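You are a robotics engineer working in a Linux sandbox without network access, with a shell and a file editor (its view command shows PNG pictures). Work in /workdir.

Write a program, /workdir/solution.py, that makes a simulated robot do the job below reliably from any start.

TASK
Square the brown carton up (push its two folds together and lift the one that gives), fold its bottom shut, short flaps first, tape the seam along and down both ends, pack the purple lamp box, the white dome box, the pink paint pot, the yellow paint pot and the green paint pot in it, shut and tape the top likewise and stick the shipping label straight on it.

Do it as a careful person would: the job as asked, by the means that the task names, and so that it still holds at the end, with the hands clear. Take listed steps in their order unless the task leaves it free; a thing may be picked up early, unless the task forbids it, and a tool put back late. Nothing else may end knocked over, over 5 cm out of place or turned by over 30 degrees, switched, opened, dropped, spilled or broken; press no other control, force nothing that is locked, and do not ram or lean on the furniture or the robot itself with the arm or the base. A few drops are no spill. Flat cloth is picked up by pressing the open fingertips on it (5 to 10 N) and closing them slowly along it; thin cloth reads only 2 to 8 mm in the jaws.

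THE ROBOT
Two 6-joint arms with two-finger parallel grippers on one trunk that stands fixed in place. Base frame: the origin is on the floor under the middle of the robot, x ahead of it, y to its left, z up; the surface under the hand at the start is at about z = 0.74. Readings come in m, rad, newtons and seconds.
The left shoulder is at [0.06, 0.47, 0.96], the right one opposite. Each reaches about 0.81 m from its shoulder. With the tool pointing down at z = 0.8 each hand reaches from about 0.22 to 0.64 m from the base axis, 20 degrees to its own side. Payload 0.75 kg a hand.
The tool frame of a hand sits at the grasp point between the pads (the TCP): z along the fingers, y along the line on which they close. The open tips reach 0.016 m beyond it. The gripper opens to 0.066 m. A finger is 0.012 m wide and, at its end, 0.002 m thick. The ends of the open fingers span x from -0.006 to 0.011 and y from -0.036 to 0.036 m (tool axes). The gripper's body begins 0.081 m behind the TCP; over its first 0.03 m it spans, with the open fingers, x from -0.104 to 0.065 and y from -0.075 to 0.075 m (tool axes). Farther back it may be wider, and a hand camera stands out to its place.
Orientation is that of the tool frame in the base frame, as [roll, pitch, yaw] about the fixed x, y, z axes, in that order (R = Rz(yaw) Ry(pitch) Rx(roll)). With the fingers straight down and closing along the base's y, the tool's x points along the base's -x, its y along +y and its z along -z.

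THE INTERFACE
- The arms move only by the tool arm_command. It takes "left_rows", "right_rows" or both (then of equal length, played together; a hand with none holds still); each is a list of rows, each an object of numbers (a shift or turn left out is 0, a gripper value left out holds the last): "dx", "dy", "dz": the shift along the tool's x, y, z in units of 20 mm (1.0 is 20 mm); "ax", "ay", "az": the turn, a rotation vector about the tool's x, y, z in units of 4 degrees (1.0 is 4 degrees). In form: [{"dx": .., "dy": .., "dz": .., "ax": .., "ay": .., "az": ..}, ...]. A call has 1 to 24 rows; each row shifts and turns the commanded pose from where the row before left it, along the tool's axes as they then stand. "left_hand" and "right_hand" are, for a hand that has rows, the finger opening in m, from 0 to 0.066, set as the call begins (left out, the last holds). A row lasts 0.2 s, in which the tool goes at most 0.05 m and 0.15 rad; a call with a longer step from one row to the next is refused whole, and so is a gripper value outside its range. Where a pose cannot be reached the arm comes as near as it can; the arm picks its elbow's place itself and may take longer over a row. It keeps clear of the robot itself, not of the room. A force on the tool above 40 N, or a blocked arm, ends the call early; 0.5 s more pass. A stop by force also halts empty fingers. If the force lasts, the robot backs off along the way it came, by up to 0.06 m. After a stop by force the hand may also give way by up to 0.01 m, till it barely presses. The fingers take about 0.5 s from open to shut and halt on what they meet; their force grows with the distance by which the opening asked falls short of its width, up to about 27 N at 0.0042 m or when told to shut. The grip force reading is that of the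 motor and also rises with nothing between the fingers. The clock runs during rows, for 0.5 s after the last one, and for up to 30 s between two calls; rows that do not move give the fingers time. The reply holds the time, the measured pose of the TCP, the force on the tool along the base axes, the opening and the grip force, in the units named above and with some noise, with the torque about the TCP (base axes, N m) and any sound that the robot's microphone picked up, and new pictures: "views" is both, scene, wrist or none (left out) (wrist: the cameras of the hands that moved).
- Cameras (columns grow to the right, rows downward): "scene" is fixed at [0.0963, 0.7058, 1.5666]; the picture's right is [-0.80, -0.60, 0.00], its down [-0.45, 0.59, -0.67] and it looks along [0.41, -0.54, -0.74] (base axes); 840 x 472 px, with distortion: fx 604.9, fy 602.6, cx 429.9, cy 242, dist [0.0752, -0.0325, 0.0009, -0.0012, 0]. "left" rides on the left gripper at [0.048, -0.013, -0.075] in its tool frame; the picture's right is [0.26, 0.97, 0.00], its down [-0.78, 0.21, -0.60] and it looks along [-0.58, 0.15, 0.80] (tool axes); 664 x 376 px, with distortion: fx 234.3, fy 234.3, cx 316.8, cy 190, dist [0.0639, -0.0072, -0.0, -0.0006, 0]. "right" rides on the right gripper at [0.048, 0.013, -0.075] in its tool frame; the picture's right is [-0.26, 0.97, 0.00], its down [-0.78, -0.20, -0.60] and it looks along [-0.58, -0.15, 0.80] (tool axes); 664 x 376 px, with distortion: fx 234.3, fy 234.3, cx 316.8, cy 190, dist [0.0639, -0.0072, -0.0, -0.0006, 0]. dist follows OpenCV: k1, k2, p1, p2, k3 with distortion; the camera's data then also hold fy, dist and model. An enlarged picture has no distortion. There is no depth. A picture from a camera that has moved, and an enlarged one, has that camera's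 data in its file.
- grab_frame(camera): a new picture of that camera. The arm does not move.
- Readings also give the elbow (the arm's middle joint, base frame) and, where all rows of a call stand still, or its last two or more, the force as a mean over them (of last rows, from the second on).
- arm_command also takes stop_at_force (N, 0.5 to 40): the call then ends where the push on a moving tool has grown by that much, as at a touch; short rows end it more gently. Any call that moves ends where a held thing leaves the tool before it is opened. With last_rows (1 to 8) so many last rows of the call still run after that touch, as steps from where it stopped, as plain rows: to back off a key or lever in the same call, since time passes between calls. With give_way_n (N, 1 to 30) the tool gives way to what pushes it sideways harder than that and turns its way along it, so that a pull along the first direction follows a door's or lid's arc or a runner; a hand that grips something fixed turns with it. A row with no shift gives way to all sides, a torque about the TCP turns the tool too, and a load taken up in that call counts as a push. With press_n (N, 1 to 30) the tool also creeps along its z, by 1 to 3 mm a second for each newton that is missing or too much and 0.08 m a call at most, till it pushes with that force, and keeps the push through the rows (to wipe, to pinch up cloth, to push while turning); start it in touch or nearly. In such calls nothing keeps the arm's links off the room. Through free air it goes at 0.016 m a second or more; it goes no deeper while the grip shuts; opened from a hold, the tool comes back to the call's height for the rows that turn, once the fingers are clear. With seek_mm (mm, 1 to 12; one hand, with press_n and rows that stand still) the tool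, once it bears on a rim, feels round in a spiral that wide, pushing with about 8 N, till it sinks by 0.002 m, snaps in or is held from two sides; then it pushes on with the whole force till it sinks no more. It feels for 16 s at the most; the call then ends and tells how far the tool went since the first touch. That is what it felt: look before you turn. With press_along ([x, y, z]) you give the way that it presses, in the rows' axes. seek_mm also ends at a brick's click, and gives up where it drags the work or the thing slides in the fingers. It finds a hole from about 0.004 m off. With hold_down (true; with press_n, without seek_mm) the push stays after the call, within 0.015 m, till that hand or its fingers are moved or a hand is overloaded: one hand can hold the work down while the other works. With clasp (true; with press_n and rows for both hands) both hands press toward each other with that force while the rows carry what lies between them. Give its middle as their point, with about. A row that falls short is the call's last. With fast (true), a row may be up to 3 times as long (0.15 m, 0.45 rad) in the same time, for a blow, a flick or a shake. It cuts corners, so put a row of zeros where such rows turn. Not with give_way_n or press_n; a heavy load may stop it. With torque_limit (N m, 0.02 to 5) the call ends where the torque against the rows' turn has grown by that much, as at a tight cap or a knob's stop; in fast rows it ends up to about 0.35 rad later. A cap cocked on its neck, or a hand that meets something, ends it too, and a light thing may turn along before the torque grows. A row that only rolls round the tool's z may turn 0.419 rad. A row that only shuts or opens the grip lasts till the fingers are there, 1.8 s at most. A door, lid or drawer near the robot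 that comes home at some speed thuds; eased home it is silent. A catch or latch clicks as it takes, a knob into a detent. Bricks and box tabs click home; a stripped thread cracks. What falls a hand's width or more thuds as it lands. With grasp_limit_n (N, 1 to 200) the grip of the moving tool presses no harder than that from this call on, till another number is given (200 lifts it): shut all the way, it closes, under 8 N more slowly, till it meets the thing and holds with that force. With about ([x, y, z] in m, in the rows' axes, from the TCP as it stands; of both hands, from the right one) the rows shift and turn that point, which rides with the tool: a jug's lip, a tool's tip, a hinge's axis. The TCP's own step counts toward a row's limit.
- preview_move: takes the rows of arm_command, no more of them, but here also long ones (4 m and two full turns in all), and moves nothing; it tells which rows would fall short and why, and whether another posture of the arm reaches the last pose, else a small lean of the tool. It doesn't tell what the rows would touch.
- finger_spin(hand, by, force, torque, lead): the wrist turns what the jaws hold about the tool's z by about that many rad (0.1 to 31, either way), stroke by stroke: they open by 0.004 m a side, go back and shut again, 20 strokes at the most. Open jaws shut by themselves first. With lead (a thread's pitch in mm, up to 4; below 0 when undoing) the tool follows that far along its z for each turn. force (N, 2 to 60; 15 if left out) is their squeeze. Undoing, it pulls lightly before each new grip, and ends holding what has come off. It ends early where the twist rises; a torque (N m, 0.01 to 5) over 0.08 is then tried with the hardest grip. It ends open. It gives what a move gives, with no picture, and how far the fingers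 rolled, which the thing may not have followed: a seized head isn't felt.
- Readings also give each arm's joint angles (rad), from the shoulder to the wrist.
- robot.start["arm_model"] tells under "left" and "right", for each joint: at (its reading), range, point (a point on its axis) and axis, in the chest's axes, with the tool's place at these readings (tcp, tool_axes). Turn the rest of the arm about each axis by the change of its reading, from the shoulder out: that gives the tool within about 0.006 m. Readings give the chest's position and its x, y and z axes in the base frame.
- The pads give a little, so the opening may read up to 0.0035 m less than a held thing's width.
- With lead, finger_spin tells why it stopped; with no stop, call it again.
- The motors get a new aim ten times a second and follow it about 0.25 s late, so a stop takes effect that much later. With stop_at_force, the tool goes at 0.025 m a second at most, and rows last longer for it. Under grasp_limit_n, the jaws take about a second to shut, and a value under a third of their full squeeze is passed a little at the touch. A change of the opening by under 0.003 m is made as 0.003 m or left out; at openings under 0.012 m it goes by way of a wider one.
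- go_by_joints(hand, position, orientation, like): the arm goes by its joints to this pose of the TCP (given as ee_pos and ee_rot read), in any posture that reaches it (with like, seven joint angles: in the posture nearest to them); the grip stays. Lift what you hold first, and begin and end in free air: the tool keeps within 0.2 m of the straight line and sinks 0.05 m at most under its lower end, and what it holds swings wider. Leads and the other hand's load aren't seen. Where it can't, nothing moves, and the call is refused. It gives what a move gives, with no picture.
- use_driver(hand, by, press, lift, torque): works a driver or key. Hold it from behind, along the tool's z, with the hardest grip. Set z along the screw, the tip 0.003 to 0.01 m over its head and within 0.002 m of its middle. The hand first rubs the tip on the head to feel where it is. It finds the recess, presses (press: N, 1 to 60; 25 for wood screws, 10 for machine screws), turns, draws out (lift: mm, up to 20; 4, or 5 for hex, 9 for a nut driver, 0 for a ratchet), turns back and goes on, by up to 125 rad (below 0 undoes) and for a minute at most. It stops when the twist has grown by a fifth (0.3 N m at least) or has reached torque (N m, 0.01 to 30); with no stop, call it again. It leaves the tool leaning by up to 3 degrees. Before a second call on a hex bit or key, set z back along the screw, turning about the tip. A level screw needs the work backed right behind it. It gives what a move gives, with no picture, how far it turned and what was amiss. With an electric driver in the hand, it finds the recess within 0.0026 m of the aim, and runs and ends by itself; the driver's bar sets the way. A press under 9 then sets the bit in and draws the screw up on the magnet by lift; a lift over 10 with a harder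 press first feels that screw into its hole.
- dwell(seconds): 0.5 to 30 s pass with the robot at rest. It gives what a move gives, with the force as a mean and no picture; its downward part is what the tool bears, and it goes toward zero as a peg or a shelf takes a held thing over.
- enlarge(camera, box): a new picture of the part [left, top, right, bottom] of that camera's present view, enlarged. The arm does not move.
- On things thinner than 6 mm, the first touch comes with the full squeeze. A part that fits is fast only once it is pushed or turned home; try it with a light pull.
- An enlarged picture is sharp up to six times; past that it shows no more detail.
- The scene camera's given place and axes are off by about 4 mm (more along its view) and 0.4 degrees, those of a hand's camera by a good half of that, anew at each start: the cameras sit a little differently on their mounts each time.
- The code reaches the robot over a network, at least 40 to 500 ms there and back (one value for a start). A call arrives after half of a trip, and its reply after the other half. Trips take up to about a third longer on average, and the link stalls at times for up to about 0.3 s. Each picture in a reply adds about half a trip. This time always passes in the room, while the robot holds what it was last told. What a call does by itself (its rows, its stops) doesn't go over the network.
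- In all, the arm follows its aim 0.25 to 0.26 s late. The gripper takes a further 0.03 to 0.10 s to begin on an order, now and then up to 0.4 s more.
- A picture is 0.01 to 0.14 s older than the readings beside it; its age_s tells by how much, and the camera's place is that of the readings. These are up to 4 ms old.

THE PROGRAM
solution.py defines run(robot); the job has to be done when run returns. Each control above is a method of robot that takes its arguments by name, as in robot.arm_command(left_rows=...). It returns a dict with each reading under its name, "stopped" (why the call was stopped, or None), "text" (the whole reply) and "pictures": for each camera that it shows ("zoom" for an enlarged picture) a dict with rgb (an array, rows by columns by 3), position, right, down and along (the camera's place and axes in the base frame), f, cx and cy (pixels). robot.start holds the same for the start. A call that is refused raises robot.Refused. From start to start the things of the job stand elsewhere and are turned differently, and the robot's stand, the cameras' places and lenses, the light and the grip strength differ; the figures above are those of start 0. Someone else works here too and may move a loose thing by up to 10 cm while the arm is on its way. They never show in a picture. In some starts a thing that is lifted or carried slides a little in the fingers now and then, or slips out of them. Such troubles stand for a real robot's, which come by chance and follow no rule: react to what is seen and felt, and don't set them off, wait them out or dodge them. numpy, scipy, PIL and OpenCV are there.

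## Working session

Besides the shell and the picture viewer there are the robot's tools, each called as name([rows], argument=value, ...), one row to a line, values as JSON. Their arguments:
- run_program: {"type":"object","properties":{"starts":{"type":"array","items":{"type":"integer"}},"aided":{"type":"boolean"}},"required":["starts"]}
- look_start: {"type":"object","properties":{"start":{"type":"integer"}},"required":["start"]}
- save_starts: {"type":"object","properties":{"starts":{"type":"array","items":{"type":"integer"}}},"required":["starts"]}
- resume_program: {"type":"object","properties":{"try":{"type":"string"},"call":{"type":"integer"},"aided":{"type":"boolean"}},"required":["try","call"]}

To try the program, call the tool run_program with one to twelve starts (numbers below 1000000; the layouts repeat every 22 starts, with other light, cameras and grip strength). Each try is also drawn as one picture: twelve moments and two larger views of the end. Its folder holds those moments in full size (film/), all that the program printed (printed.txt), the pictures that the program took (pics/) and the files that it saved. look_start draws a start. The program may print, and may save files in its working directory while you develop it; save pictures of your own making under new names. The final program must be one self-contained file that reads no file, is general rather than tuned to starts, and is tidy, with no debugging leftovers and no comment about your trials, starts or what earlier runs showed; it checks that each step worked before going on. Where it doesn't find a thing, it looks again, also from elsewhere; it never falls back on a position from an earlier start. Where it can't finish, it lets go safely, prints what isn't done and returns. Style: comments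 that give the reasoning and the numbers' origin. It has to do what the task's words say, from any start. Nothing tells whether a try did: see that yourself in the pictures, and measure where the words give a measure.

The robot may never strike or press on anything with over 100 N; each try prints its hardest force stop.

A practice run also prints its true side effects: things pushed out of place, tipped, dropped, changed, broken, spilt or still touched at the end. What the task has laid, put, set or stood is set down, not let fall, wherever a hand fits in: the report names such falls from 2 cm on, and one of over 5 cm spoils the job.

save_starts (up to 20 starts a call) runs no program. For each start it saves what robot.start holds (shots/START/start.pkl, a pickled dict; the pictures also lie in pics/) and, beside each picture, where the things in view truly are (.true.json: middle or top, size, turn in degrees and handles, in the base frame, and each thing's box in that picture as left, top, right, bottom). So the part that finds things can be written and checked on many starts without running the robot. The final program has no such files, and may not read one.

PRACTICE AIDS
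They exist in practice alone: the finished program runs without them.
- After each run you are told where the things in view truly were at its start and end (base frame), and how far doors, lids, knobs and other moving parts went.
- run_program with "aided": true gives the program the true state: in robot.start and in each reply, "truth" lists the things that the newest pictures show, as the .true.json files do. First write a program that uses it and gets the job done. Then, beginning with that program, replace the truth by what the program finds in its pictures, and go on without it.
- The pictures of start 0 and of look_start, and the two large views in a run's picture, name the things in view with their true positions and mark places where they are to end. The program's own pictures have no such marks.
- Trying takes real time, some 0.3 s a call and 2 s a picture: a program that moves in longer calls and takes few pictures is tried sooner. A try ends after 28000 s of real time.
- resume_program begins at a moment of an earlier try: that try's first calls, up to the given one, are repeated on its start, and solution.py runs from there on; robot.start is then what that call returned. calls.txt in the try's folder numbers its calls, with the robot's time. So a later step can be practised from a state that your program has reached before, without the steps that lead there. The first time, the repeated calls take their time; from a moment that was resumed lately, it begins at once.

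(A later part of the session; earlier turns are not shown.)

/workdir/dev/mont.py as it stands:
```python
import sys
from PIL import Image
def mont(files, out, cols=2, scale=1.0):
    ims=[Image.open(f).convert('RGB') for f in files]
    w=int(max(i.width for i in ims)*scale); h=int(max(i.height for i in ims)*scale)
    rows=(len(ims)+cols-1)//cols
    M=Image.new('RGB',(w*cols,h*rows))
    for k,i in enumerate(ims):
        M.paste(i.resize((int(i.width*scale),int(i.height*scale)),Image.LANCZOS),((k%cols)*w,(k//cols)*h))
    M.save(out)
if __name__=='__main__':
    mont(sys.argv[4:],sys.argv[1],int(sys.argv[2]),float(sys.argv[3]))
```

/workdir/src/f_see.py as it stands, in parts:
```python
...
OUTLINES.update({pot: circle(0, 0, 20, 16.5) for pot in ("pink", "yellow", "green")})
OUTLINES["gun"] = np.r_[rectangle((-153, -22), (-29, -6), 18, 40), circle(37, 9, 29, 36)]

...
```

```bash
cd /workdir && sed -n 290,560p src/g_job.py; cat dev/dv.py; cat solution.py
```

```text
        self.push_flaps(self.facing(("front", "back")), (0, -20, -40, -60, -78), 0.062, -46, 15)

    def fold_flaps(self):
        self.push_flaps(self.facing(("left", "right")), (-5, 20, 45, 70, 90, 110, 125, 140, 152), 0.05, 90, 15)
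        self.note("short")
        self.see_carton()
        for hand in HANDS:
            self.park(hand)
        splayed = min(self.carton.flaps[wall, self.carton.end_up] for wall in ("front", "back"))
        self.push_flaps(self.facing(("front", "back")), (*np.arange(splayed - 5, -14, 15), -5, 20, 45, 70, 97), 0.06, 53, 15)
        self.note("long")
        self.see_carton()

    def press_on(self, hand, face, places, opening, force, clear_of, height, carton):
        """Press a hand on the best of these places of a level face; if open, it straddles the face's x axis."""
        arm = self.arms[hand]
        lean, roll = grid(np.arange(-50, 51, 10), [0, 180])
        R = face.R @ (turn(Y, lean) @ DOWN @ turn(Z, roll) if opening else leanings(40, 10, 30))
        place, which = grid(np.arange(len(places)), np.arange(len(R)))
        poses = touching(face(np.array(places)[place]), -Z, R[which], opening)
        to_carton = self.gaps(hand, carton.slabs(), opening, tips=3)
        to_rest = self.gaps(hand, self.obstacles(hand, ["carton"], other_arm=False) + clear_of, opening)
        i, (above, on), cost = best_track(arm, stack([poses.shifted(Z * height), poses]),
                                          lambda q, k: crowding(to_rest(q)) + crowding(to_carton(q), 0, 0.004),
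                                          4 * (1 + poses.R[:, 2, 2]) + 0.2 * place)
        log("hold", cost, places[place[i]], face.R.T @ poses.R[i][:, 2], on)
        self.go(hand, above, opening)
        self.move(**{hand: forward(hand, on)}, speed=0.05)
        self.move(**{hand: arm.pressing(on, -Z * force)}, speed=0.03, hold=1)
        self.carton = carton

    def hold_down(self, hand, places, opening, force, clear_of, height):
        """Hold the upper flaps shut."""
        shut = self.carton.folded({(wall, self.carton.end_up): 90 for wall in WALLS})
        self.press_on(hand, self.carton.deck, places, opening, force, clear_of, height, shut)

    def let_go(self, hand):
        """Lift a hand straight off what it presses on."""
        self.move(**{hand: self.at(hand).shifted(Z * 0.03)}, speed=0.05)

    def gun_on_deck(self, x, z, pitch):
        """The gun's pose with its roller's axis at x, z of the deck and its nose `pitch` degrees up."""
        R = turn(Y, pitch) @ np.c_[-X, Z, Y]
        return self.carton.deck * Pose(np.stack(np.broadcast_arrays(x, 0 * x, z), -1) - R @ ROLLER, R)

    def gun_track(self, stops, q):
        """Joint angles that lead the roller from stop to stop, and the push at each."""
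        stops, track = np.array(stops, float), []
        fine = np.concatenate([stops[:1]] + [
            np.linspace(a, b, int(np.max(np.abs(b - a)[:3] / (0.012, 0.012, 5))) + 2)[1:] for a, b in zip(stops, stops[1:])])
        for x, z, pitch in fine[:, :3]:
            q = self.right.solve(self.gun_on_deck(x, z, pitch) * self.gun_held.inv(), q)
            track.append(q)
        return np.array(track), fine[:, 3:] @ self.carton.deck.R.T[[0, 2]]

    def gun_sweep(self, stops, q):
        return self.sweep("right", self.gun_track(stops, q)[0][::-3], 0.022, placed(self.gun_held, GUN))

    def roll(self, stops, speed=0.03):
        """Lead the roller on through stops. Tells where it then is on the deck, and whether tape ran off."""
        track, pushes = self.gun_track([self.stop] + stops, self.right.q)
        self.heard, self.stop = "", stops[-1]
        self.move(right=[self.right.pressing(q, push, self.gun_held(ROLLER)) for q, push in zip(track, pushes)][1:],
                  speed=speed, spin=15, hold=1)
        roll(self, np.round(self.stop, 3))
        return (self.carton.deck.inv() * self.at("right") * self.gun_held)(ROLLER), "rip" in self.heard

    def take_gun(self):
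        arm, gun = self.right, self.things["gun"]
        held = GUN_GRIP
        skew = np.arange(-18, 19, 3)
        grips = gun * (Pose(vec(-0.034, -0.017, 0), turn(Z, skew)) * Pose(vec(0.034, 0.017, 0)) * held)
        gaps = self.gaps("right", self.obstacles("right", ["gun"])[1:], 0.05)
        i, (above, on, _), cost = best_track(arm, stack([grips * Pose(-Z * 0.08), grips, grips.shifted(Z * 0.06)]),
                                             lambda q, k: crowding(gaps(q)), (skew / 12) ** 2, near=arm.q - [0, 0, 0, 0, 0, 2])
        log("gun", skew[i], cost, on)
        self.go("right", above, 0.05)
        self.move(right=grips[i], speed=0.08)
        self.grip("right", 0.0)
        self.things.pop("gun")
        self.gun_home, self.gun_held, self.gun_posture = grips[i] * held.inv(), held.inv(), on
        arm.load, arm.weight = placed(self.gun_held, GUN), (4.3, self.gun_held((0.015, -0.003, -0.002)))
        self.move(right=grips[i].shifted(Z * 0.06), speed=0.05)

    def put_gun_back(self):
        arm, grip = self.right, self.gun_home * self.gun_held.inv()
        on = arm.solve(grip, self.gun_posture)
        self.go("right", arm.solve(grip.shifted(Z * 0.07), on), speed=0.12, spin=25)
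        self.move(right=grip.shifted(Z * 0.012), speed=0.06)
        self.settle("right")
        arm.load, arm.weight = [], (0.0, TIP)
        self.move(right=grip, speed=0.03)
        self.grip("right", 0.05)
        self.move(right=grip * Pose(-Z * 0.07), speed=0.08)
        self.things["gun"] = self.gun_home

    def plan_lay(self):
        """The best way to pinch a long flap of the upturned carton by its side edge and lay the carton on its side."""
        carton, found = self.carton, []
        depth, radius, slant, roll = grid([0.018, 0.024], [0.04, 0.048, 0.056], np.arange(15, 36, 4), [0, 180])
        for hand in HANDS:
            beside = max(("left", "right"), key=lambda name: -SENSE[hand] * carton.wall(name)[0].p[1])
            for wall in ("front", "back"):
                flap, half = carton.folded({(wall, 1): 0}).flap(wall, 1)
                side = np.sign(flap.inv()(carton.wall(beside)[0].p)[0])
                grips = tip_at(np.c_[side * (half - depth), 0 * depth, radius], turn(Y, -side * (90 - slant)) @ turn(Z, roll))
                lying = axes_zy(flap.R[:, 1] * [-1, -1, 0], -Z) @ flap.R.T @ carton.pose.R
                for x, swing in zip(*grid([0.42, 0.47], [-40, -20, 0, 20, 40])):
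                    middle = Pose((x, -0.01, TABLE + WIDE / 2 + BOARD), turn(Z, swing) @ lying)
                    goal = Carton(middle * carton.middle.inv() * carton.pose, carton.opened, carton.flaps)
                    cost, track = self.plan_turn(hand, carton, (wall, 1), grips, 3 - 40 * depth - 30 * radius, goal, 0.026, [(beside, 1)])
                    if track is not None:
                        found.append((cost + self.plan_stand(goal, 1)[0], track, hand, goal))
                        log("lay", hand, wall, x, swing, round(cost, 2), round(found[-1][0], 2))
        return min(found, key=lambda f: f[0])

    def lay_down(self):
        cost, track, hand, goal = self.plan_lay()
        other = HANDS[hand == "left"]
        self.go(hand, track[0], 0.026)
        self.hold_down(other, [(x, 0, 0) for x in (0, -0.03, 0.03)], 0.0, 20, self.sweep(hand, track[:2], 0.026), 0.04)
        self.move(**{hand: forward(hand, track[1])}, speed=0.04)
        self.note("in")
        snap(self, forward(hand, track[1]).p, (0.06, 0.06, 0.06))
        self.grip(hand, 0.0)
        self.let_go(other)
        self.park(other)
        self.turn_carton(hand, track, goal)
        # The short flap wedges the inner finger, which would drag the carton along as it draws out.
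        wall = max((goal.wall(name)[0] for name in ("front", "back")), key=lambda frame: frame.p[2])
        face = wall * Pose(-Y * BOARD / 2, turn(X, 90))
        self.press_on(other, face, [(x, 0, 0) for x in (0, -0.04, 0.04)], 0.0, 12, self.sweep(hand, track[-2:], 0.026), 0.04, goal)
        self.grip(hand, 0.012)
        self.move(**{hand: forward(hand, track[-1])}, speed=0.06)
        self.let_go(other)

    def plan_carry(self, name, goals, price, aside):
        """The best hand and grip to move a thing to one of these poses: cost, hand, grip and both tracks."""
        width, height = np.array(SIZES[name][1:]) / 1000
        spins = Pose(R=turn(Z, np.arange(0, 360, SYMMETRY[name])))
        which, spin = grid(np.arange(len(goals.p)), np.arange(len(spins.p)))
        picks, places, found = self.things[name] * spins, goals[which] * spins[spin], []
        for hand in HANDS:
            arm, others = self.arms[hand], self.obstacles(hand, [name], other_arm=False)
            empty = self.gaps(hand, others, OPEN, tips=1)
            fingers, body = (self.gaps(hand, others, width + 0.008, tips=tips) for tips in (0, len(FINGER)))
            for lean in range(-40, 41, 10):
                grip = tip_at(Z * (height / 2 - 0.015), turn(Y, lean) @ DOWN)
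                take, put = picks * grip, places * grip
                try:
                    _, pick, one = best_track(arm, stack([take.shifted(Z * 0.06), take]), lambda q, k: crowding(empty(q), 0.002, 0.015))
                    _, place, two = best_track(arm, stack([put.shifted(aside + Z * up) for up in (0.13, 0.06, 0)] + [put]),
                                               lambda q, k: crowding(fingers(q), -0.005, 0.004) / 3 + crowding(body(q), 0.003, 0.018),
                                               np.resize(price, len(goals.p))[which])
                    found.append((one + two + (lean / 30) ** 2, hand, grip, pick, place))
                    log("  carry", name, hand, lean, round(one, 2), round(two, 2))
                except Trouble:
                    pass
        if not found:
            raise Trouble(f"neither hand can move the {name}")
        return min(found, key=lambda f: f[0])

    def carry(self, name, goals, price=0.0, aside=np.zeros(3)):
        cost, hand, grip, pick, place = self.plan_carry(name, goals, price, aside)
        arm, width = self.arms[hand], SIZES[name][1] / 1000
        self.go(hand, pick[0], OPEN)
        self.move(**{hand: forward(hand, pick[1])}, speed=0.08)
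        self.settle(hand)
        self.grip(hand, 0.0)
        self.note("gripped " + name)
        self.things.pop(name)
        arm.load, arm.weight = placed(grip.inv(), PARTS[name]), (0.6, TIP)
        self.move(**{hand: forward(hand, pick[0])}, speed=0.1)
        self.go(hand, place[0])
        goal = forward(hand, place[-1])
        self.move(**{hand: goal.shifted(aside + Z * 0.05)}, speed=0.1)
        self.settle(hand)
        self.move(**{hand: [goal.shifted(aside + Z * 0.007), goal.shifted(Z * 0.005), goal]}, speed=0.04)
        self.note("placed")
        arm.load, arm.weight = [], (0.0, TIP)
        self.grip(hand, self.opening(hand) + 0.009)
        self.move(**{hand: [goal.shifted(Z * 0.05), forward(hand, place[0])]}, speed=0.1)
        self.things[name] = goal * grip.inv()
        return hand

    def pack(self, name):
        x, y, z, yaws = SLOTS[name]
        deck, yaws = self.carton.deck, np.array(yaws)
        goals = deck * Pose((x, y, z + 2 * BOARD - 2 * DECK + SIZES[name][2] / 2000), turn(Z, yaws))
        return self.carry(name, goals, ((yaws - yaws.mean()) / 10) ** 2, deck.R @ vec(np.sign(x) * 0.01, -0.08 * y * (abs(y) > 0.04) + 0.004 * (0 < abs(y) < 0.04), 0))

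    def tape(self):
        """Lay one strip from down the far end, along the seam, to down the near end, and cut it."""
        start, middle = (-0.158, -0.026, -157, 0, 0), (-0.03, 0.012, -90, 0, 0)
        first = [start, (-0.136, -0.007, -157, 0, 0), (-0.124, 0.02, -130, 0, 0), (-0.105, 0.012, -105, 0, 0), middle]
        second = [middle, (0.03, 0.012, -78, 0, 0), (0.11, 0.012, -60, 0, 0), (0.13, 0.005, -45, 0, 0),
                  (0.136, -0.01, -27, 0, 0), (0.136, -0.044, -27, 0, 0), (0.15, -0.044, -60, 0, 0)]
        q = min(postures("right", self.gun_on_deck(np.array(start[0]), *start[1:3]) * GUN_GRIP), key=lambda q: abs(q[3]))
        self.park("right")
        self.hold_down("left", [(x, 0, 0) for x in (0.05, 0.065, 0.08, 0.095)], OPEN, 18, self.gun_sweep(first, q), 0.075)
        self.note("hold")
        self.take_gun()
        self.go("right", self.gun_track([start], q)[0][0], speed=0.12, spin=25)
        self.settle("right")
        self.stop = start
        self.save("pre")
        for k, force in enumerate((5, 7, 9, 11)):
            roller, ran = self.roll([(-0.136, -0.026 + 0.003 * k + dz, -157, force, 0) for dz in (0, 0.004)])
            if ran:
                break
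        x = np.clip(roller[0], -0.142, -0.13)
        self.roll([(x, -0.007, -157, force, 0), (x, 0.008, -145, 5, 0)])
        self.roll([(x + 0.012, 0.021, -128, 0, 0), (x + 0.028, 0.019, -108, 0, 0)])
        z = np.clip(self.roll([(x + 0.034, 0.012, -98, 0, -7)])[0][2], 0.006, 0.018)
        self.roll([(-0.06, z, -90, 0, -7), (-0.03, z, -90, 0, -7)], 0.04)
        self.let_go("left")
        self.hold_down("left", [(x, y, 0) for x in (0.02, 0.05, 0.08) for y in (-0.052, -0.064)], 0.0, 16,
                       self.gun_sweep(second, self.right.q), 0.03)
        self.note("hold2")
        self.save("hop")
        self.roll([(0.03, z, -78, 0, -7), (0.07, z, -72, 0, -7), (0.112, z, -64, 0, -7)], 0.04)
        self.roll([(0.125, z, -52, 0, 0), (0.143, 0.006, -38, 0, 0), (0.144, -0.010, -28, 0, 0)])
        x = np.clip(self.roll([(0.136, -0.010, -27, -6, 0)])[0][0], 0.13, 0.142)
        self.roll([(x, -0.044, -27, -6, 0)])
        for pitch in (36, 44, 52, 58, 64):
            a = np.radians(pitch)
            self.roll([(x + max(0, 0.025 * np.sin(a) - 0.011 * np.cos(a) - 0.012), -0.044, -pitch, -3.5, 0)])
            if "snap" in self.heard:
                break
        self.roll([(x + 0.035, -0.035, -pitch, 0, 0)])
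        self.move(right=self.right.aim.shifted(Z * 0.07), speed=0.08)
        self.let_go("left")
        self.park("left")
        self.put_gun_back()
        self.park("right")

    def plan_label(self):
        """The left hand's grip on the label's free end, and its tracks to take the label and to lay it."""
        label, deck, found = self.things["label"], self.carton.deck, []
        on_feeder = self.gaps("left", self.obstacles("left", ["label"], other_arm=False), 0.03, tips=2)
        on_carton = self.gaps("left", self.obstacles("left", ["label"], other_arm=False), 0.002, tips=3)
        for tilt, skew, roll in zip(*grid([25, 32, 40], [-30, -15, 0, 15, 30], [0, 180])):
            R = turn(Z, skew) @ turn(X, -tilt) @ axes_zy(Y, Z) @ turn(Z, roll)
            grip = tip_at(vec(0, -0.057 + 0.017, 0), R)
            take = (label * grip)[None]
            x, y = grid([0.0, 0.02], [-0.043, 0.043])
            lay = deck * Pose(np.c_[x, y, 0 * x + 0.004], turn(Z, 90)) * grip
            try:
                _, pick, one = best_track(self.left, stack([take.shifted(-0.04 * label.R[:, 1]), take, take.shifted(Z * 0.06)]),
                                          lambda q, k: crowding(on_feeder(q), 0.001, 0.01))
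                i, put, two = best_track(self.left, stack([lay.shifted(Z * 0.1), lay]), lambda q, k: crowding(on_carton(q), 0.0, 0.004), near=pick[0])
                found.append((one + two + (skew / 20) ** 2 + (tilt - 25) / 10, grip, pick, put, lay[i]))
                log("  label", tilt, skew, roll, round(one, 2), round(two, 2), x[i], y[i])
            except Trouble:
                pass
        return min(found, key=lambda f: f[0])[1:]
# development helpers: loads the source parts into one namespace
import glob, os, pickle, builtins, time, json
for _f in sorted(glob.glob('/workdir/src/*.py')): exec(compile(open(_f).read(),_f,'exec'))
np.set_printoptions(precision=4,suppress=True,linewidth=200)
def log(*a):
    with open('log.txt','a') as f: builtins.print(*a,file=f)
SHORT={'brown carton':'C'}
class DevRig(Job):
    T={}
    def __init__(s,robot,state=None):
        s.T={}; s.n=0; s.track=[]
        for t in robot.start.get('truth') or []: s.T[t['name']]=t
        if state:
            st=pickle.load(open(state,'rb')); s.blank(); s.__dict__.update(st); s.robot=robot; SHOULDER.update(st.get('shoulder',{}))
            for a in s.arms.values():
                for k,v in Arm(a.hand).__dict__.items(): a.__dict__.setdefault(k,v)
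        else: Job.__init__(s,robot)
    def call(s,name,**a):
        r=Rig.call(s,name,**a); s.n+=1
        for t in r.get('truth') or []: t['n']=s.n; s.T[t['name']]=t
        if 'left_ee_pos' in r:
            with open('rec.pkl','ab') as f: pickle.dump([(h,None,s.read_joints(h),s.arms[h].q-s.arms[h].offset,s.arms[h].drive,s.arms[h].weight,r[h+'_force'],r[h+'_wrist_torque'],s.n) for h in HANDS if s.arms[h].sent is not None],f)
            extra=[l for l in r['text'].split('\n') if not l.startswith(('left_','right_','clock','chest','left joints','right joints'))]
            if extra or r['stopped']: log('   call',s.n,r['stopped'],extra)
        return r
    def save(s,name):
        d={k:v for k,v in s.__dict__.items() if k not in('robot','views')}; d['shoulder']=dict(SHOULDER); d['reply']={k:v for k,v in s.reply.items() if k!='pictures'}
        pickle.dump(d,open(f'{name}.pkl','wb')); log('SAVED',name,'after call',s.n,os.getcwd())
    def rep(s,tag='',hands=HANDS):
        o=f"[{tag}] n={s.n} t={s.reply['clock']}"
        for h in hands:
            p=s.at(h); a=s.arms[h].aim
            o+=f"\n   {h[0]} p={np.round(p.p,3)} e={np.round((p.p-a.p)*1000).astype(int)} a={np.round(np.degrees(rotvec(p.R@a.R.T)),1)} F={np.round(s.reply[h+'_force']).astype(int)} w={s.reply[h+'_width']} eq={np.round(np.degrees(s.joints(h)-s.arms[h].q),1)} q={np.round(s.joints(h),2)}"
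        log(o)
    def car(s,tag=''):
        o=f'   CARTON {tag} n={s.n}:'
        t=s.T.get('brown carton')
        if t: o+=f"{'' if t.get('n')==s.n else ' (old)'} c={t['centre']} yaw={t['yaw']} tilt={t['tilt']}"
        for n,t in sorted(s.T.items(),key=lambda kv:kv[0].split()[-2:][::-1]+[kv[0]]):
            if 'now' in t and t.get('n')==s.n:
                w=n.split()[2:]; o+=f" {w[0][0].upper()}{w[1][0]}={t['now']:.0f}"
        log(o)
    def true_carton(s):
        t=s.T['brown carton']; P={k[13:]:v for k,v in s.T.items() if k.startswith('brown carton ') and 'pivot' in v}
        fresh={k:v for k,v in P.items() if v.get('n')==t.get('n')}
        x=rot_z(np.radians(t['yaw']+180))[:,0]
        z=[-np.array(v['axis']) if False else np.array(v['axis']) for k,v in fresh.items() if k.endswith('wall')]
        return t,fresh
def loadview(path):
    c=json.load(open(path.replace('.png','.json'))); c['rgb']=cv2.imread(path)[:,:,::-1].copy(); return c
def show(ims,cols=2,scale=1.0,out='/workdir/v/m1.png'):
    h=max(i.shape[0] for i in ims); w=max(i.shape[1] for i in ims); rows=(len(ims)+cols-1)//cols
    M=np.zeros((h*rows,w*cols,3),np.uint8)
    for k,i in enumerate(ims): M[k//cols*h:k//cols*h+i.shape[0],k%cols*w:k%cols*w+i.shape[1]]=i
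    cv2.imwrite(out,cv2.resize(M,None,fx=scale,fy=scale,interpolation=cv2.INTER_AREA)[:,:,::-1])
def dots(im,uv,col=(0,255,0),r=1):
    for p in uv:
        if np.all(np.abs(p)<3000): cv2.circle(im,(int(round(p[0]*4)),int(round(p[1]*4))),int(r*4),col,-1,cv2.LINE_AA,2)
    return im
def tipped(p,R,tip=(0.004,0,0.016)): return Pose(np.array(p,float)-R@np.array(tip,float),R)
def snap(g,c=(0.47,0.03,0.83),r=(0.2,0.27,0.12)): return g.look('scene',Slab(Pose(c),r).corners())
def gunlog(g,tag=''):
    t=g.T['red tape gun']; p=g.at('right').inv()
    c=p(t['centre']); h=p(t['handles'][0])
    log(f"   GUN {tag} n={g.n}/{t['n']} c={t['centre']} yaw={t['yaw']} tilt={t['tilt']} in tool: c={np.round(c*1000)} h={np.round(h*1000)} w={g.opening('right')} ff={g.reply['right_finger_force']} F={np.round(g.reply['right_force'],1)} T={g.reply['right_wrist_torque']}",[k for k in t if k not in('name','centre','size','yaw','tilt','foot_top_z','handles','n')])
TIPC=vec(0.0045,0,0.016)
def touch(point,R,push,opening=0.0,depth=0.0):
    "tool pose whose tip's foremost corner touches the plane through point (push = direction into it)"
    push=unit(push); back=0.0055*abs(R[:,0]@push)+(opening/2+0.002)*abs(R[:,1]@push)
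    return Pose(np.array(point,float)+push*(depth-back)-R@TIPC,R)
def tcarton(g):
    "centre frame of the tube from the truth: x along long wall, z toward top flaps"
    T={k[13:]:v for k,v in g.T.items() if k.startswith('brown carton ') and v.get('n')==g.n and 'pivot' in v}
    return T
def parts(g):
    for k,v in sorted(tcarton(g).items()): log('      ',k,v['centre'],v['axis'],v['now'])
def reach(hand,*poses):
    for P in poses: builtins.print(hand,np.round(P.p,3),np.round(P.R[:,2],2),[np.round(q,2) for q in postures(hand,P)])
def swing(hand,a,b,point,n=12,arc=0.0):
    "wrist joints go straight from a to b while the tool-fixed point goes straight"
    pa,pb=forward(hand,a)(point),forward(hand,b)(point); out=[]; q=a.copy()
    for t in np.arange(1,n+1)/n:
        q=np.r_[q[:3],(a+(b-a)*t)[3:]]; goal=pa+(pb-pa)*t+Z*arc*np.sin(np.pi*t)
        for _ in range(8):
            P,ax,pt=chain(hand,q); p=P(point); J=np.cross(ax[:3],p-pt[:3]).T
            q[:3]+=np.clip(np.linalg.solve(J,goal-p),-0.2,0.2)
        out.append(q.copy())
    return out

def settle(g,hand,n=2):
    arm=g.arms[hand]
    for _ in range(n):
        arm.trim=arm.trim+(arm.q-g.joints(hand))*0.9; g.play({hand:[arm.q]*2})
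def drawshape(im,view,shape,k=0,col=(0,255,0)):
    E=[(a,b) for a in range(8) for b in range(a) if bin(a^b).count('1')==1]
    for p,R,h in zip(shape.p[k],shape.R[k],shape.half):
        c=Slab(Pose(p,R),h).corners()
        for a,b in E:
            uv=view.project(np.linspace(c[a],c[b],6))
            if np.abs(uv).max()<999: cv2.polylines(im,[np.round(uv*4).astype(np.int32)],False,col,1,cv2.LINE_AA,2)
    return im
NAMES={'lamp':'purple lamp box','dome':'white dome box','pink':'pink paint pot','yellow':'yellow paint pot','green':'green paint pot','feeder':'label feeder','label':'shipping label'}
def things_from_truth(g):
    for k,n in list(NAMES.items())+[('gun',n) for n in g.T if 'tape gun' in n]:
        if n in g.T and k!='feeder': t=g.T[n]; g.things[k]=Pose(t['centre'],turn(Z,t['yaw']))
def carton_from_truth(g):
    "fits the carton's frame to the true places of its parts; flaps that are not listed keep their angle"
    n=max(v.get('n',0) for k,v in g.T.items() if k.startswith('brown carton'))
    P={k[13:]:v for k,v in g.T.items() if k.startswith('brown carton ') and 'pivot' in v and v.get('n',0)==n}
    C=Carton(Pose(),g.carton.opened,g.carton.flaps)
    for k,v in P.items():
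        w=k.split()
        if w[1]=='wall': C.opened=v['now'] if w[0]!='back' else 180-v['now']
        else: C.flaps[w[0],1 if w[1]=='top' else -1]=v['now']
    S={s.name:s for s in C.slabs()}; a=[]; b=[]
    for k,v in P.items():
        w=k.split(); e={'wall':0,'top':1,'bottom':-1}[w[1]]
        a.append(S[w[0],e].pose.p); b.append(v['centre'])
        if e: a.append(C.flap(w[0],e)[0].p); b.append(v['pivot'])
    if g.T['brown carton'].get('n',0)==n: a.append(S['front',0].pose.p); b.append(g.T['brown carton']['centre'])
    a,b=np.array(a),np.array(b); R=Rotation.align_vectors(b-b.mean(0),a-a.mean(0))[0].as_matrix()
    C.pose=Pose(b.mean(0)-R@a.mean(0),R); return C
def _see(g,*a,**k):
    g.carton=carton_from_truth(g); things_from_truth(g); m=g.carton.middle
    log('   truth carton',np.round(m.p,4),'x',np.round(m.R[:,0],3),'z',np.round(m.R[:,2],3),g.carton.opened)
DevRig.see_carton=_see
def _note(g,tag): g.rep(tag); g.car()
DevRig.note=_note
def roll(g,tag):
    G=g.carton.deck.inv()*g.at('right')*g.gun_held
    t=g.T['red tape gun']; c=g.at('right').inv()(t['centre'])
    log(f"  {tag} n={g.n} roller={np.round(G(ROLLER)*1000,1)} pitch={np.degrees(np.arctan2(G.R[2,0],-G.R[0,0])):.0f} t6={g.bears('right')[5]:.2f} F={np.round(g.reply['right_force']@g.carton.deck.R)} gunc={np.round((c-g.gun_held.p)*1000)} w={g.opening('right')} C={g.T['brown carton']['centre']} {g.T['brown carton']['yaw']}")
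def gq(g,x,z,pitch,ang=0,f=0,near=None):
    q=g.right.solve(g.gun_on_deck(np.array(x),z,pitch)*g.gun_held.inv(),near)
    return g.right.pressing(q,-f*(g.carton.deck.R@vec(np.sin(np.radians(ang)),0,np.cos(np.radians(ang)))),g.gun_held(ROLLER))
def rolls(g,stops,speed=0.03,spin=15,hold=1):
    stops=np.array([g.last_stop]+list(stops),float); out=[]; q=g.right.q
    for a,b in zip(stops,stops[1:]):
        n=int(np.max(np.abs(b-a)[:3]/(0.012,0.012,5)))+1
        for x,z,p,fx,fz in np.linspace(a,b,n+1)[1:]:
            q=g.right.solve(g.gun_on_deck(np.array(x),z,p)*g.gun_held.inv(),q)
            out.append(g.right.pressing(q,g.carton.deck.R@vec(fx,0,fz),g.gun_held(ROLLER)))
    g.last_stop=stops[-1]; g.move(right=out,speed=speed,spin=spin,hold=hold); roll(g,np.round(stops[-1],3))
    return (g.carton.deck.inv()*g.at('right')*g.gun_held)(ROLLER)
def gunsweep(g,stops):
    out=[]; q=g.right.q
    for x,z,p in stops:
        q=g.right.solve(g.gun_on_deck(np.array(x),z,p)*g.gun_held.inv(),q); s=Shape.arm('right',q,0.022,g.right.load)
        out+=[Slab(Pose(p,R),h) for p,R,h in zip(s.p[0],s.R[0],s.half)]
    return out

def guarded(f):
    import traceback
    def run(robot):
        try: f(robot)
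        except Exception: log(traceback.format_exc()); builtins.print('EXC',traceback.format_exc().splitlines()[-1])
    return run
def truth_of(g,k):
    t=g.T.get(NAMES.get(k,'red tape gun')); return t and Pose(t['centre'],turn(Z,t['yaw']))
import sys; sys.path.insert(0,'/workdir/dev')
from dv import *
@guarded
def run(robot):
    g=DevRig(robot); t0=time.time()
    try: g.survey()
    finally: pickle.dump(([v for v in g.views if [v.__dict__.pop(k,0) for k in('red','brown')]],g.T),open('views2.pkl','wb'))
    g.save('cal'); log(time.time()-t0,g.rests)
    log('carton',np.round((g.carton.pose.p-g.T['brown carton']['centre'])*1000,1))
    for k,p in g.things.items():
        t=truth_of(g,k) if k in OUTLINES else None
        log(k,p and (np.round(p.p,3),t and np.round((p.p-t.p)*1000,1),t and round(p.gap(t)[1]%SYMMETRY[k],1)))
```

```bash
cd /workdir && sed -i 's/rectangle((-153, -22), (-29, -6), 18, 40), circle(37, 9, 29, 36)/rectangle((-153, -23.5), (-28.5, -6), 16, 42), circle(35, 9.3, 26, 35.5)/' src/f_see.py && grep -n 'OUTLINES\["gun"\]' src/f_see.py; ls runs | tr '\n' ' '; for r in 013 014 015 016 017 018 019; do echo "=== $r"; cat runs/${r}_start11/solution.py; done
```

```text
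33:OUTLINES["gun"] = np.r_[rectangle((-153, -23.5), (-28.5, -6), 16, 42), circle(35, 9.3, 26, 35.5)]
002_start11 003_start11 004_start11 005_start11 006_start12 006_start5 007_start3 008_start11 009_start11 010_start11 011_start11 012_start11 013_start11 014_start11 015_start11 016_start11 017_start11 018_start11 019_start11 020_start11 021_start11 022_start11 023_start11 024_start11 025_start11 026_start11 027_start11 028_start11 029_start11 030_start11 031_start11 032_start11 033_start11 034_start11 035_start11 036_start11 037_start11 038_start11 039_start11 040_start11 041_start11 042_start11 043_start11 044_start11 045_start11 046_start11 047_start11 048_start11 049_start11 050_start11 051_start11 052_start11 053_start11 054_start11 055_start11 056_start11 057_start11 058_start11 059_start11 060_start11 061_start11 062_start11 063_start11 064_start11 065_start0 065_start1 065_start2 065_start3 065_start4 065_start5 065_start6 065_start7 065_start8 065_start9 066_start8 067_start10 067_start11 067_start12 067_start13 067_start14 067_start15 067_start16 067_start17 067_start18 067_start19 === 013
import sys; sys.path.insert(0,'/workdir/dev')
from dv import *
def run(robot):
    g=DevRig(robot,'/workdir/st/cal.pkl'); x=0.481; y0=-0.003
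    RL=axes_zy(turn(X,-16)@-Z,Y); RR=axes_zy(turn(X,20)@-Z,Y)
    L=lambda y,z,Q=RL: tipped([x,y+y0,z],Q,(0.0045,0.033,0.016)); R=lambda y,z,Q=RR: tipped([x,y+y0,z],Q,(0.0045,-0.033,0.016))
    g.move(L(0.22,0.85),R(-0.22,0.85),by_joints=True,widths={'left':0.066,'right':0.066})
    g.move(L(0.22,0.75),R(-0.22,0.75),speed=0.08)
    for z in (0.744,0.741,0.738,0.735):
        g.move(L(0.22,z),R(-0.22,z),speed=0.03); log(z,[g.at(h)((0.0045,s*0.033,0.016)) for h,s in zip(HANDS,(1,-1))])
    g.move(L(0.22,0.743),R(-0.22,0.751),speed=0.03)
    g.move(L(0.207,0.743),R(-0.20,0.751),speed=0.03); g.rep('in'); g.car(); 
    for d in (0.005,0.01,0.015,0.02):
        g.move(L(0.205-d,0.743),R(-0.2+d,0.751),speed=0.03); g.rep(f'd{d}'); g.car();log([g.at(h)((0.0045,s*0.033,0.016)) for h,s in zip(HANDS,(1,-1))])
    snap(g)
    for z in (0.005,0.01,0.02,0.03):
        g.move(right=R(-0.2+d,0.751+z),speed=0.04); g.rep(f'z{z}',['right']); g.car()
    snap(g)
    g.save('sq')
=== 014
import sys; sys.path.insert(0,'/workdir/dev')
from dv import *
def run(robot):
    g=DevRig(robot,'/workdir/st/sq9.pkl'); x=0.484
    def L(y,z,tilt,roll): return tipped([x,y,z],axes_zy(turn(X,-tilt)@-Z,Y)@turn(Z,roll),(-0.001 if roll>45 else 0.0045,0.033,0.016))
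    def R(y,z,tilt): return tipped([x,y,z],axes_zy(turn(X,tilt)@-Z,Y),(0.0045,-0.033,0.016))
    log(L(0,0,16,90).R[:,0])
    for a,yA,tl,roll,sq in ((10,0.203,18,45,0.012),(13,0.203,20,85,0.010),(25,0.20,22,85,0.008),(45,0.17,30,85,0.006),(65,0.13,38,85,0.005)):
        t=np.radians(a); A=vec(yA,0.744); B=A+vec(-0.24-0.17*np.cos(t),0.17*np.sin(t)); d=unit(A-B)
        B=B+d*sq; A=A-vec(sq,0)
        g.move(L(*A,tl,roll),R(*B,20+a*0.4),speed=0.05); g.rep(f'a{a}'); g.car()
        if a in (13,65): snap(g)
    g.save('sq')
    g.move(right=g.right.aim.shifted([0,-0.06,0.03]),speed=0.05); g.car('released'); g.call('dwell',seconds=3); g.car(); snap(g)
=== 015
import sys; sys.path.insert(0,'/workdir/dev')
from dv import *
def run(robot):
    g=DevRig(robot,'/workdir/st/cal.pkl'); x=0.465
    def L(y,z,tilt): return tipped([x,y,z],axes_zx(turn(X,-tilt)@-Z,Y),(-0.001,0,0.016))
    def R(y,z,tilt): return tipped([x,y,z],axes_zy(turn(X,tilt)@-Z,Y),(0.0045,-0.033,0.016))
    g.move(L(0.215,0.85,29),R(-0.22,0.85,20),by_joints=True,widths={'left':0.0,'right':0.066})
    g.move(L(0.215,0.7445,29),R(-0.22,0.751,20),speed=0.08); g.rep()
    for a,yA,tl,sq in ((2,0.203,29,0.015),(6,0.203,29,0.015),(13,0.203,29,0.012),(25,0.20,29,0.010),(45,0.17,32,0.008),(65,0.13,38,0.008)):
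        t=np.radians(a); A=vec(yA,0.7445); B=A+vec(-0.24-0.17*np.cos(t),0.17*np.sin(t)); d=unit(A-B)
        B=B+d*sq; A=A-vec(sq,0)
        g.move(L(*A,tl),R(*B,20+a*0.4),speed=0.05); g.rep(f'a{a}'); g.car()
        if a in (13,65): snap(g)
    g.save('sq')
    g.move(right=g.right.aim.shifted([0,-0.06,0.03]),speed=0.05); g.car('released'); g.call('dwell',seconds=3); g.car(); snap(g)
=== 016
import sys; sys.path.insert(0,'/workdir/dev')
from dv import *
def run(robot):
    g=DevRig(robot,'/workdir/st/sq66.pkl'); x=0.465
    def L(y,z,tilt): return tipped([x,y,z],axes_zx(turn(X,-tilt)@-Z,Y),(-0.001,0,0.016))
    def R(y,z,tilt): return tipped([x,y,z],axes_zy(turn(X,tilt)@-Z,Y),(0.0045,-0.033,0.016))
    def B(a,yA,push):
        t=np.radians(a); return vec(yA,0.744)+vec(-0.24-0.17*np.cos(t),0.17*np.sin(t))+push
    for a,yA,tl,sq in ((78,0.12,44,0.006),(88,0.11,48,0.006)):
        g.move(L(yA-sq,0.7465,tl),R(*B(a,yA,vec(0.005,-0.005)),44),speed=0.05); g.rep(f'a{a}'); g.car(); log(g.at('right')((0.0045,-0.033,0.016)))
    g.move(right=R(*B(90,yA,vec(0.002,-0.012)),40),speed=0.05); g.rep('down',['right']); g.car(); snap(g)
    g.move(L(0.2,0.88,30),speed=0.08); g.rep('leftoff',['right']); g.car()
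    for a in (100,110,120):
        t=np.radians(a)
        g.move(right=R(*B(a,yA,0.008*vec(np.cos(t),-np.sin(t))),35),speed=0.05); g.rep(f'a{a}',['right']); g.car()
    snap(g)
    g.save('sq')
    g.move(right=[R(*B(a,yA,vec(-0.01,0.01)),35) for a in (110,100,90,80)],speed=0.05); g.car('released'); g.call('dwell',seconds=3); g.car(); snap(g)
=== 017
import sys; sys.path.insert(0,'/workdir/dev')
from dv import *
def run(robot):
    g=DevRig(robot,'/workdir/st/sq120.pkl'); x=0.465; yA=0.11
    def R(y,z,tilt): return tipped([x,y,z],axes_zy(turn(X,tilt)@-Z,Y),(0.0045,-0.033,0.016))
    def B(a,push):
        t=np.radians(a); return vec(yA,0.744)+vec(-0.24-0.17*np.cos(t),0.17*np.sin(t))+push*vec(np.cos(t),-np.sin(t))
    for a in (135,150):
        g.move(right=R(*B(a,0.006),35),speed=0.05); g.rep(f'a{a}',['right']); g.car()
    g.save('sq')
    for a,p in ((135,0.004),(120,0.003),(110,0),(100,-0.002),(90,-0.002),(80,-0.002),(70,-0.002)):
        g.move(right=R(*B(a,p),35),speed=0.04); g.rep(f'a{a}',['right']); g.car()
    g.move(right=g.right.aim.shifted([0,-0.03,0.05]))
    g.car('released'); g.call('dwell',seconds=20); g.car(); snap(g)
=== 018
import sys; sys.path.insert(0,'/workdir/dev')
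from dv import *
def run(robot):
    g=DevRig(robot,'/workdir/st/sq120.pkl'); x=0.465; yA=0.11
    def R(y,z,tilt): return tipped([x,y,z],axes_zy(turn(X,tilt)@-Z,Y),(0.0045,-0.033,0.016))
    def B(a,push):
        t=np.radians(a); return vec(yA,0.744)+vec(-0.24-0.17*np.cos(t),0.17*np.sin(t))+push*vec(np.cos(t),-np.sin(t))
    for a in (133,):
        g.move(right=R(*B(a,0.006),35),speed=0.05); g.rep(f'a{a}',['right']); g.car()
    g.move(right=[R(*B(a,p),35) for a,p in ((120,0.003),(110,-0.002),(100,-0.005),(90,-0.005),(80,-0.005),(70,-0.03))],speed=0.08)
    o=[]
    for k in range(25):
        g.call('dwell',seconds=1 if k<15 else 5); o.append((g.reply['clock'],g.T['brown carton left wall']['now']))
    log(o)
=== 019
import sys; sys.path.insert(0,'/workdir/dev')
from dv import *
def run(robot):
    g=DevRig(robot,'/workdir/st/sq120.pkl'); x=0.465; yA=0.11
    def R(y,z,tilt): return tipped([x,y,z],axes_zy(turn(X,tilt)@-Z,Y),(0.0045,-0.033,0.016))
    def B(a,push):
        t=np.radians(a); return vec(yA,0.744)+vec(-0.24-0.17*np.cos(t),0.17*np.sin(t))+push*vec(np.cos(t),-np.sin(t))
    g.move(g.left.aim.shifted([0,0.1,0.08]))
    for hold in (0,5,20,30):
        g.move(right=R(*B(135,0.005),35),speed=0.05); g.rep(f'hold {hold}',['right']); g.car()
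        if hold: g.call('dwell',seconds=hold)
        g.move(right=[R(*B(a,p),35) for a,p in ((120,0.003),(110,0.002),(100,0),(90,-0.003),(80,-0.005),(70,-0.005),(60,-0.005))],speed=0.04); g.car()
        a=g.T['brown carton left wall']['now']; c=g.T['brown carton']['centre']; yA=c[1]+0.12
        g.call('dwell',seconds=10); g.car()
        if hold==5: g.save('sq')
        g.move(right=[R(*B(a-3,-0.004),35),R(*B(a,0.0),35)+0 if 0 else R(*(B(a,0.005)),35)]+[R(*B(b,0.007),35) for b in np.linspace(a,125,5)],speed=0.05); g.car('again')
```

```bash
cd /workdir && cat dev/dry.py dev/lay.py dev/last.sh; cat shots/11/pics/*scene*.true.json | head -c 5000
```

```text
# runs solution.py's moves with no robot, to catch unreachable poses
import sys,os; sys.path.insert(0,'/workdir/dev'); sys.path.insert(0,'/workdir'); os.makedirs('/tmp/dry',exist_ok=True); os.chdir('/tmp/dry'); open('log.txt','w')
import dv
from dv import *
class R: start={'pictures':{}}
def call(s,name,**a):
    for k in ('left_rows','right_rows'):
        for r in a.get(k,[]):
            assert np.linalg.norm([r.get('dx',0),r.get('dy',0),r.get('dz',0)])*0.02<0.05 and np.linalg.norm([r.get('ax',0),r.get('ay',0),r.get('az',0)])*4<8.59,('row too long',s.n,r)
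    for h in HANDS: s.reply[h+'_joint angles']=np.insert(s.arms[h].q-s.arms[h].offset,2,0); s.reply[h+'_width']=s.arms[h].width
    s.n+=1; s.reply['stopped']=None; s.reply['text']=''; return s.reply
DevRig.see_carton=lambda *a,**k:None; DevRig.call=call; DevRig.save=lambda s,n:print('save',n,{h:np.round(s.arms[h].q,2) for h in HANDS}); DevRig.look=lambda *a,**k:None
dv.snap=lambda *a,**k:None; dv.gunlog=lambda *a,**k:None
import solution; solution.run(R()); print('dry ok')
import json,glob,sys; sys.path.insert(0,'/workdir/dev')
from dv import *
ims=[]
for s in range(20):
    T={}
    for f in glob.glob(f'shots/{s}/pics/*.true.json'):
        d=json.load(open(f)); d=d['things'] if isinstance(d,dict) and 'things' in d else d
        for t in d: T[t['name']]=t
    im=np.full((300,520,3),255,np.uint8)
    P=lambda p:(int((0.7-p[1])*370),int((0.85-p[0])*370))
    def rect(c,yaw,a,b,col):
        R=rot_z(np.radians(yaw))[:2,:2]; pts=[P(np.array(c[:2])+R@[i*a/2,j*b/2]) for i,j in((1,1),(1,-1),(-1,-1),(-1,1))]
        cv2.polylines(im,[np.array(pts)],True,col,2)
    for x in np.arange(0.2,0.81,0.1): cv2.line(im,P((x,-0.7)),P((x,0.7)),(225,225,225),1)
    for y in np.arange(-0.6,0.61,0.1): cv2.line(im,P((0.1,y)),P((0.85,y)),(225,225,225) if abs(y)>.01 else (150,150,150),1)
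    for n,t in T.items():
        c=t.get('centre')
        if n=='brown carton':
            R=rot_z(np.radians(t['yaw']+90)); rect(np.array(c)-R[:,1]*0.085,t['yaw']+90,0.273,0.41,(170,120,60))
        elif 'pot' in n and 'goal' not in n: cv2.circle(im,P(c),9,{'p':(255,100,160),'y':(220,190,0),'g':(0,150,0)}[n[0]],2)
        elif n=='label feeder': rect(c,t['yaw'],0.12,0.118,(0,0,0))
        elif n=='shipping label': rect(c,t['yaw'],0.076,0.114,(120,120,120))
        elif 'lamp' in n: rect(c,t['yaw'],0.105,0.036,(130,0,200))
        elif 'dome' in n: rect(c,t['yaw'],0.052,0.052,(0,150,200))
        elif 'tape' in n:
            R=rot_z(np.radians(t['yaw'])); rect(np.array(c)+R@[-0.087,-0.017,0],t['yaw'],0.13,0.024,(255,0,0)); cv2.circle(im,P(np.array(c)+R@[0.037,0.009,0]),20,(255,0,0),2); cv2.circle(im,P(np.array(c)+R@[0.1415,-0.05,0]),5,(255,0,0),2)
    cam=json.load(open(f'shots/{s}/pics/000_scene.json'))['position']
    cv2.putText(im,f"{s} cam {np.round(cam,1)}",(5,20),0,0.6,(0,0,0),2); cv2.rectangle(im,(0,0),(519,299),(0,0,0)); ims.append(im)
show(ims,4,0.8)
#!/bin/bash
# usage: last.sh [cols] [scale]  : shows the log and a montage of the newest run
cd /workdir; R=$(ls -d runs/* | tail -1); echo $R $(date +%T); cat $R/log.txt | cut -c1-${W:-170}
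F=$(ls $R/pics/*.png 2>/dev/null | grep -v /000_); rm -f v/m1.png; [ -n "$F" ] && python3 dev/mont.py v/m1.png ${1:-3} ${2:-0.6} $F
{"time_s": 0.0, "things": [{"name": "brown carton", "centre": [0.48, 0.085, 0.742], "size": [0.24, 0.101, 0.004], "yaw": -90.0, "tilt": 0, "foot_top_z": [0.74, 0.743]}, {"name": "purple lamp box", "centre": [0.445, -0.481, 0.756], "size": [0.105, 0.036, 0.032], "yaw": 147.0, "tilt": 0, "foot_top_z": [0.74, 0.772], "box": [473, 395, 534, 435]}, {"name": "brown carton inside", "top": [0.435, 0.085, 0.828], "size": [0.228, 0.158], "yaw": -90.0}, {"name": "white dome box", "centre": [0.313, -0.424, 0.76], "size": [0.052, 0.052, 0.04], "yaw": 169.0, "tilt": 0, "foot_top_z": [0.74, 0.78], "box": [409, 389, 442, 429]}, {"name": "pink paint pot", "centre": [0.404, 0.252, 0.76], "size": [0.048, 0.048, 0.04], "yaw": 4.0, "tilt": 0, "foot_top_z": [0.74, 0.78], "box": [369, 164, 387, 185]}, {"name": "yellow paint pot", "centre": [0.43, 0.347, 0.76], "size": [0.048, 0.048, 0.04], "yaw": -136.0, "tilt": 0, "foot_top_z": [0.74, 0.78], "box": [370, 144, 386, 163]}, {"name": "green paint pot", "centre": [0.457, 0.494, 0.76], "size": [0.048, 0.048, 0.04], "yaw": -67.0, "tilt": 0, "foot_top_z": [0.74, 0.78], "box": [366, 115, 382, 134]}, {"name": "shipping label", "centre": [0.555, 0.34, 0.815], "size": [0.076, 0.114, 0.0], "yaw": -90.0, "tilt": 0, "foot_top_z": [0.814, 0.816], "box": [396, 120, 440, 142]}, {"name": "brown carton back bottom flap", "centre": [0.386, -0.085, 0.752], "handles": [[0.351, -0.124, 0.752]], "moves": "turns", "axis": [0.0, -1.0, 0.0], "pivot": [0.429, -0.085, 0.752], "now": 0.0, "shut_open": [90.0, 0.0], "box": [378, 227, 442, 310]}, {"name": "brown carton left bottom flap", "centre": [0.39, 0.12, 0.749], "handles": [[0.355, 0.093, 0.75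]], "moves": "turns", "axis": [0.0, -1.0, 0.03], "pivot": [0.433, 0.12, 0.749], "now": 0.0, "shut_open": [90.0, 0.0], "box": [363, 187, 411, 235]}, {"name": "label feeder", "centre": [0.581, 0.34, 0.777], "size": [0.12, 0.118, 0.075], "yaw": -90.0, "tilt": 0, "foot_top_z": [0.74, 0.815], "box": [402, 116, 452, 164]}, {"name": "brown carton right bottom flap", "centre": [0.39, -0.12, 0.745], "handles": [[0.355, -0.093, 0.744]], "moves": "turns", "axis": [0.0, 1.0, -0.03], "pivot": [0.433, -0.12, 0.745], "now": -0.0, "shut_open": [90.0, 0.0], "box": [407, 299, 442, 311]}, {"name": "brown carton left wall", "centre": [0.48, 0.12, 0.749], "moves": "turns", "axis": [-1.0, 0.0, 0.0], "pivot": [0.48, 0.035, 0.75], "now": 2.0, "shut_open": [90.0, 0.0], "box": [393, 180, 445, 226]}, {"name": "brown carton front bottom flap", "centre": [0.386, 0.085, 0.742], "handles": [[0.351, 0.124, 0.742]], "moves": "turns", "axis": [0.0, 1.0, 0.0], "pivot": [0.429, 0.085, 0.742], "now": 0.0, "shut_open": [90.0, 0.0], "box": [362, 195, 409, 257]}, {"name": "brown carton back wall", "centre": [0.48, -0.085, 0.752], "moves": "turns", "axis": [-1.0, 0.0, 0.0], "pivot": [0.48, -0.205, 0.75], "now": 178.0, "shut_open": [90.0, 0.0], "box": [410, 217, 484, 300]}, {"name": "brown carton right wall", "centre": [0.48, -0.12, 0.745], "moves": "turns", "axis": [-1.0, 0.0, 0.0], "pivot": [0.48, -0.035, 0.743], "now": 2.0, "shut_open": [90.0, 0.0], "box": [444, 289, 483, 301]}]}
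```

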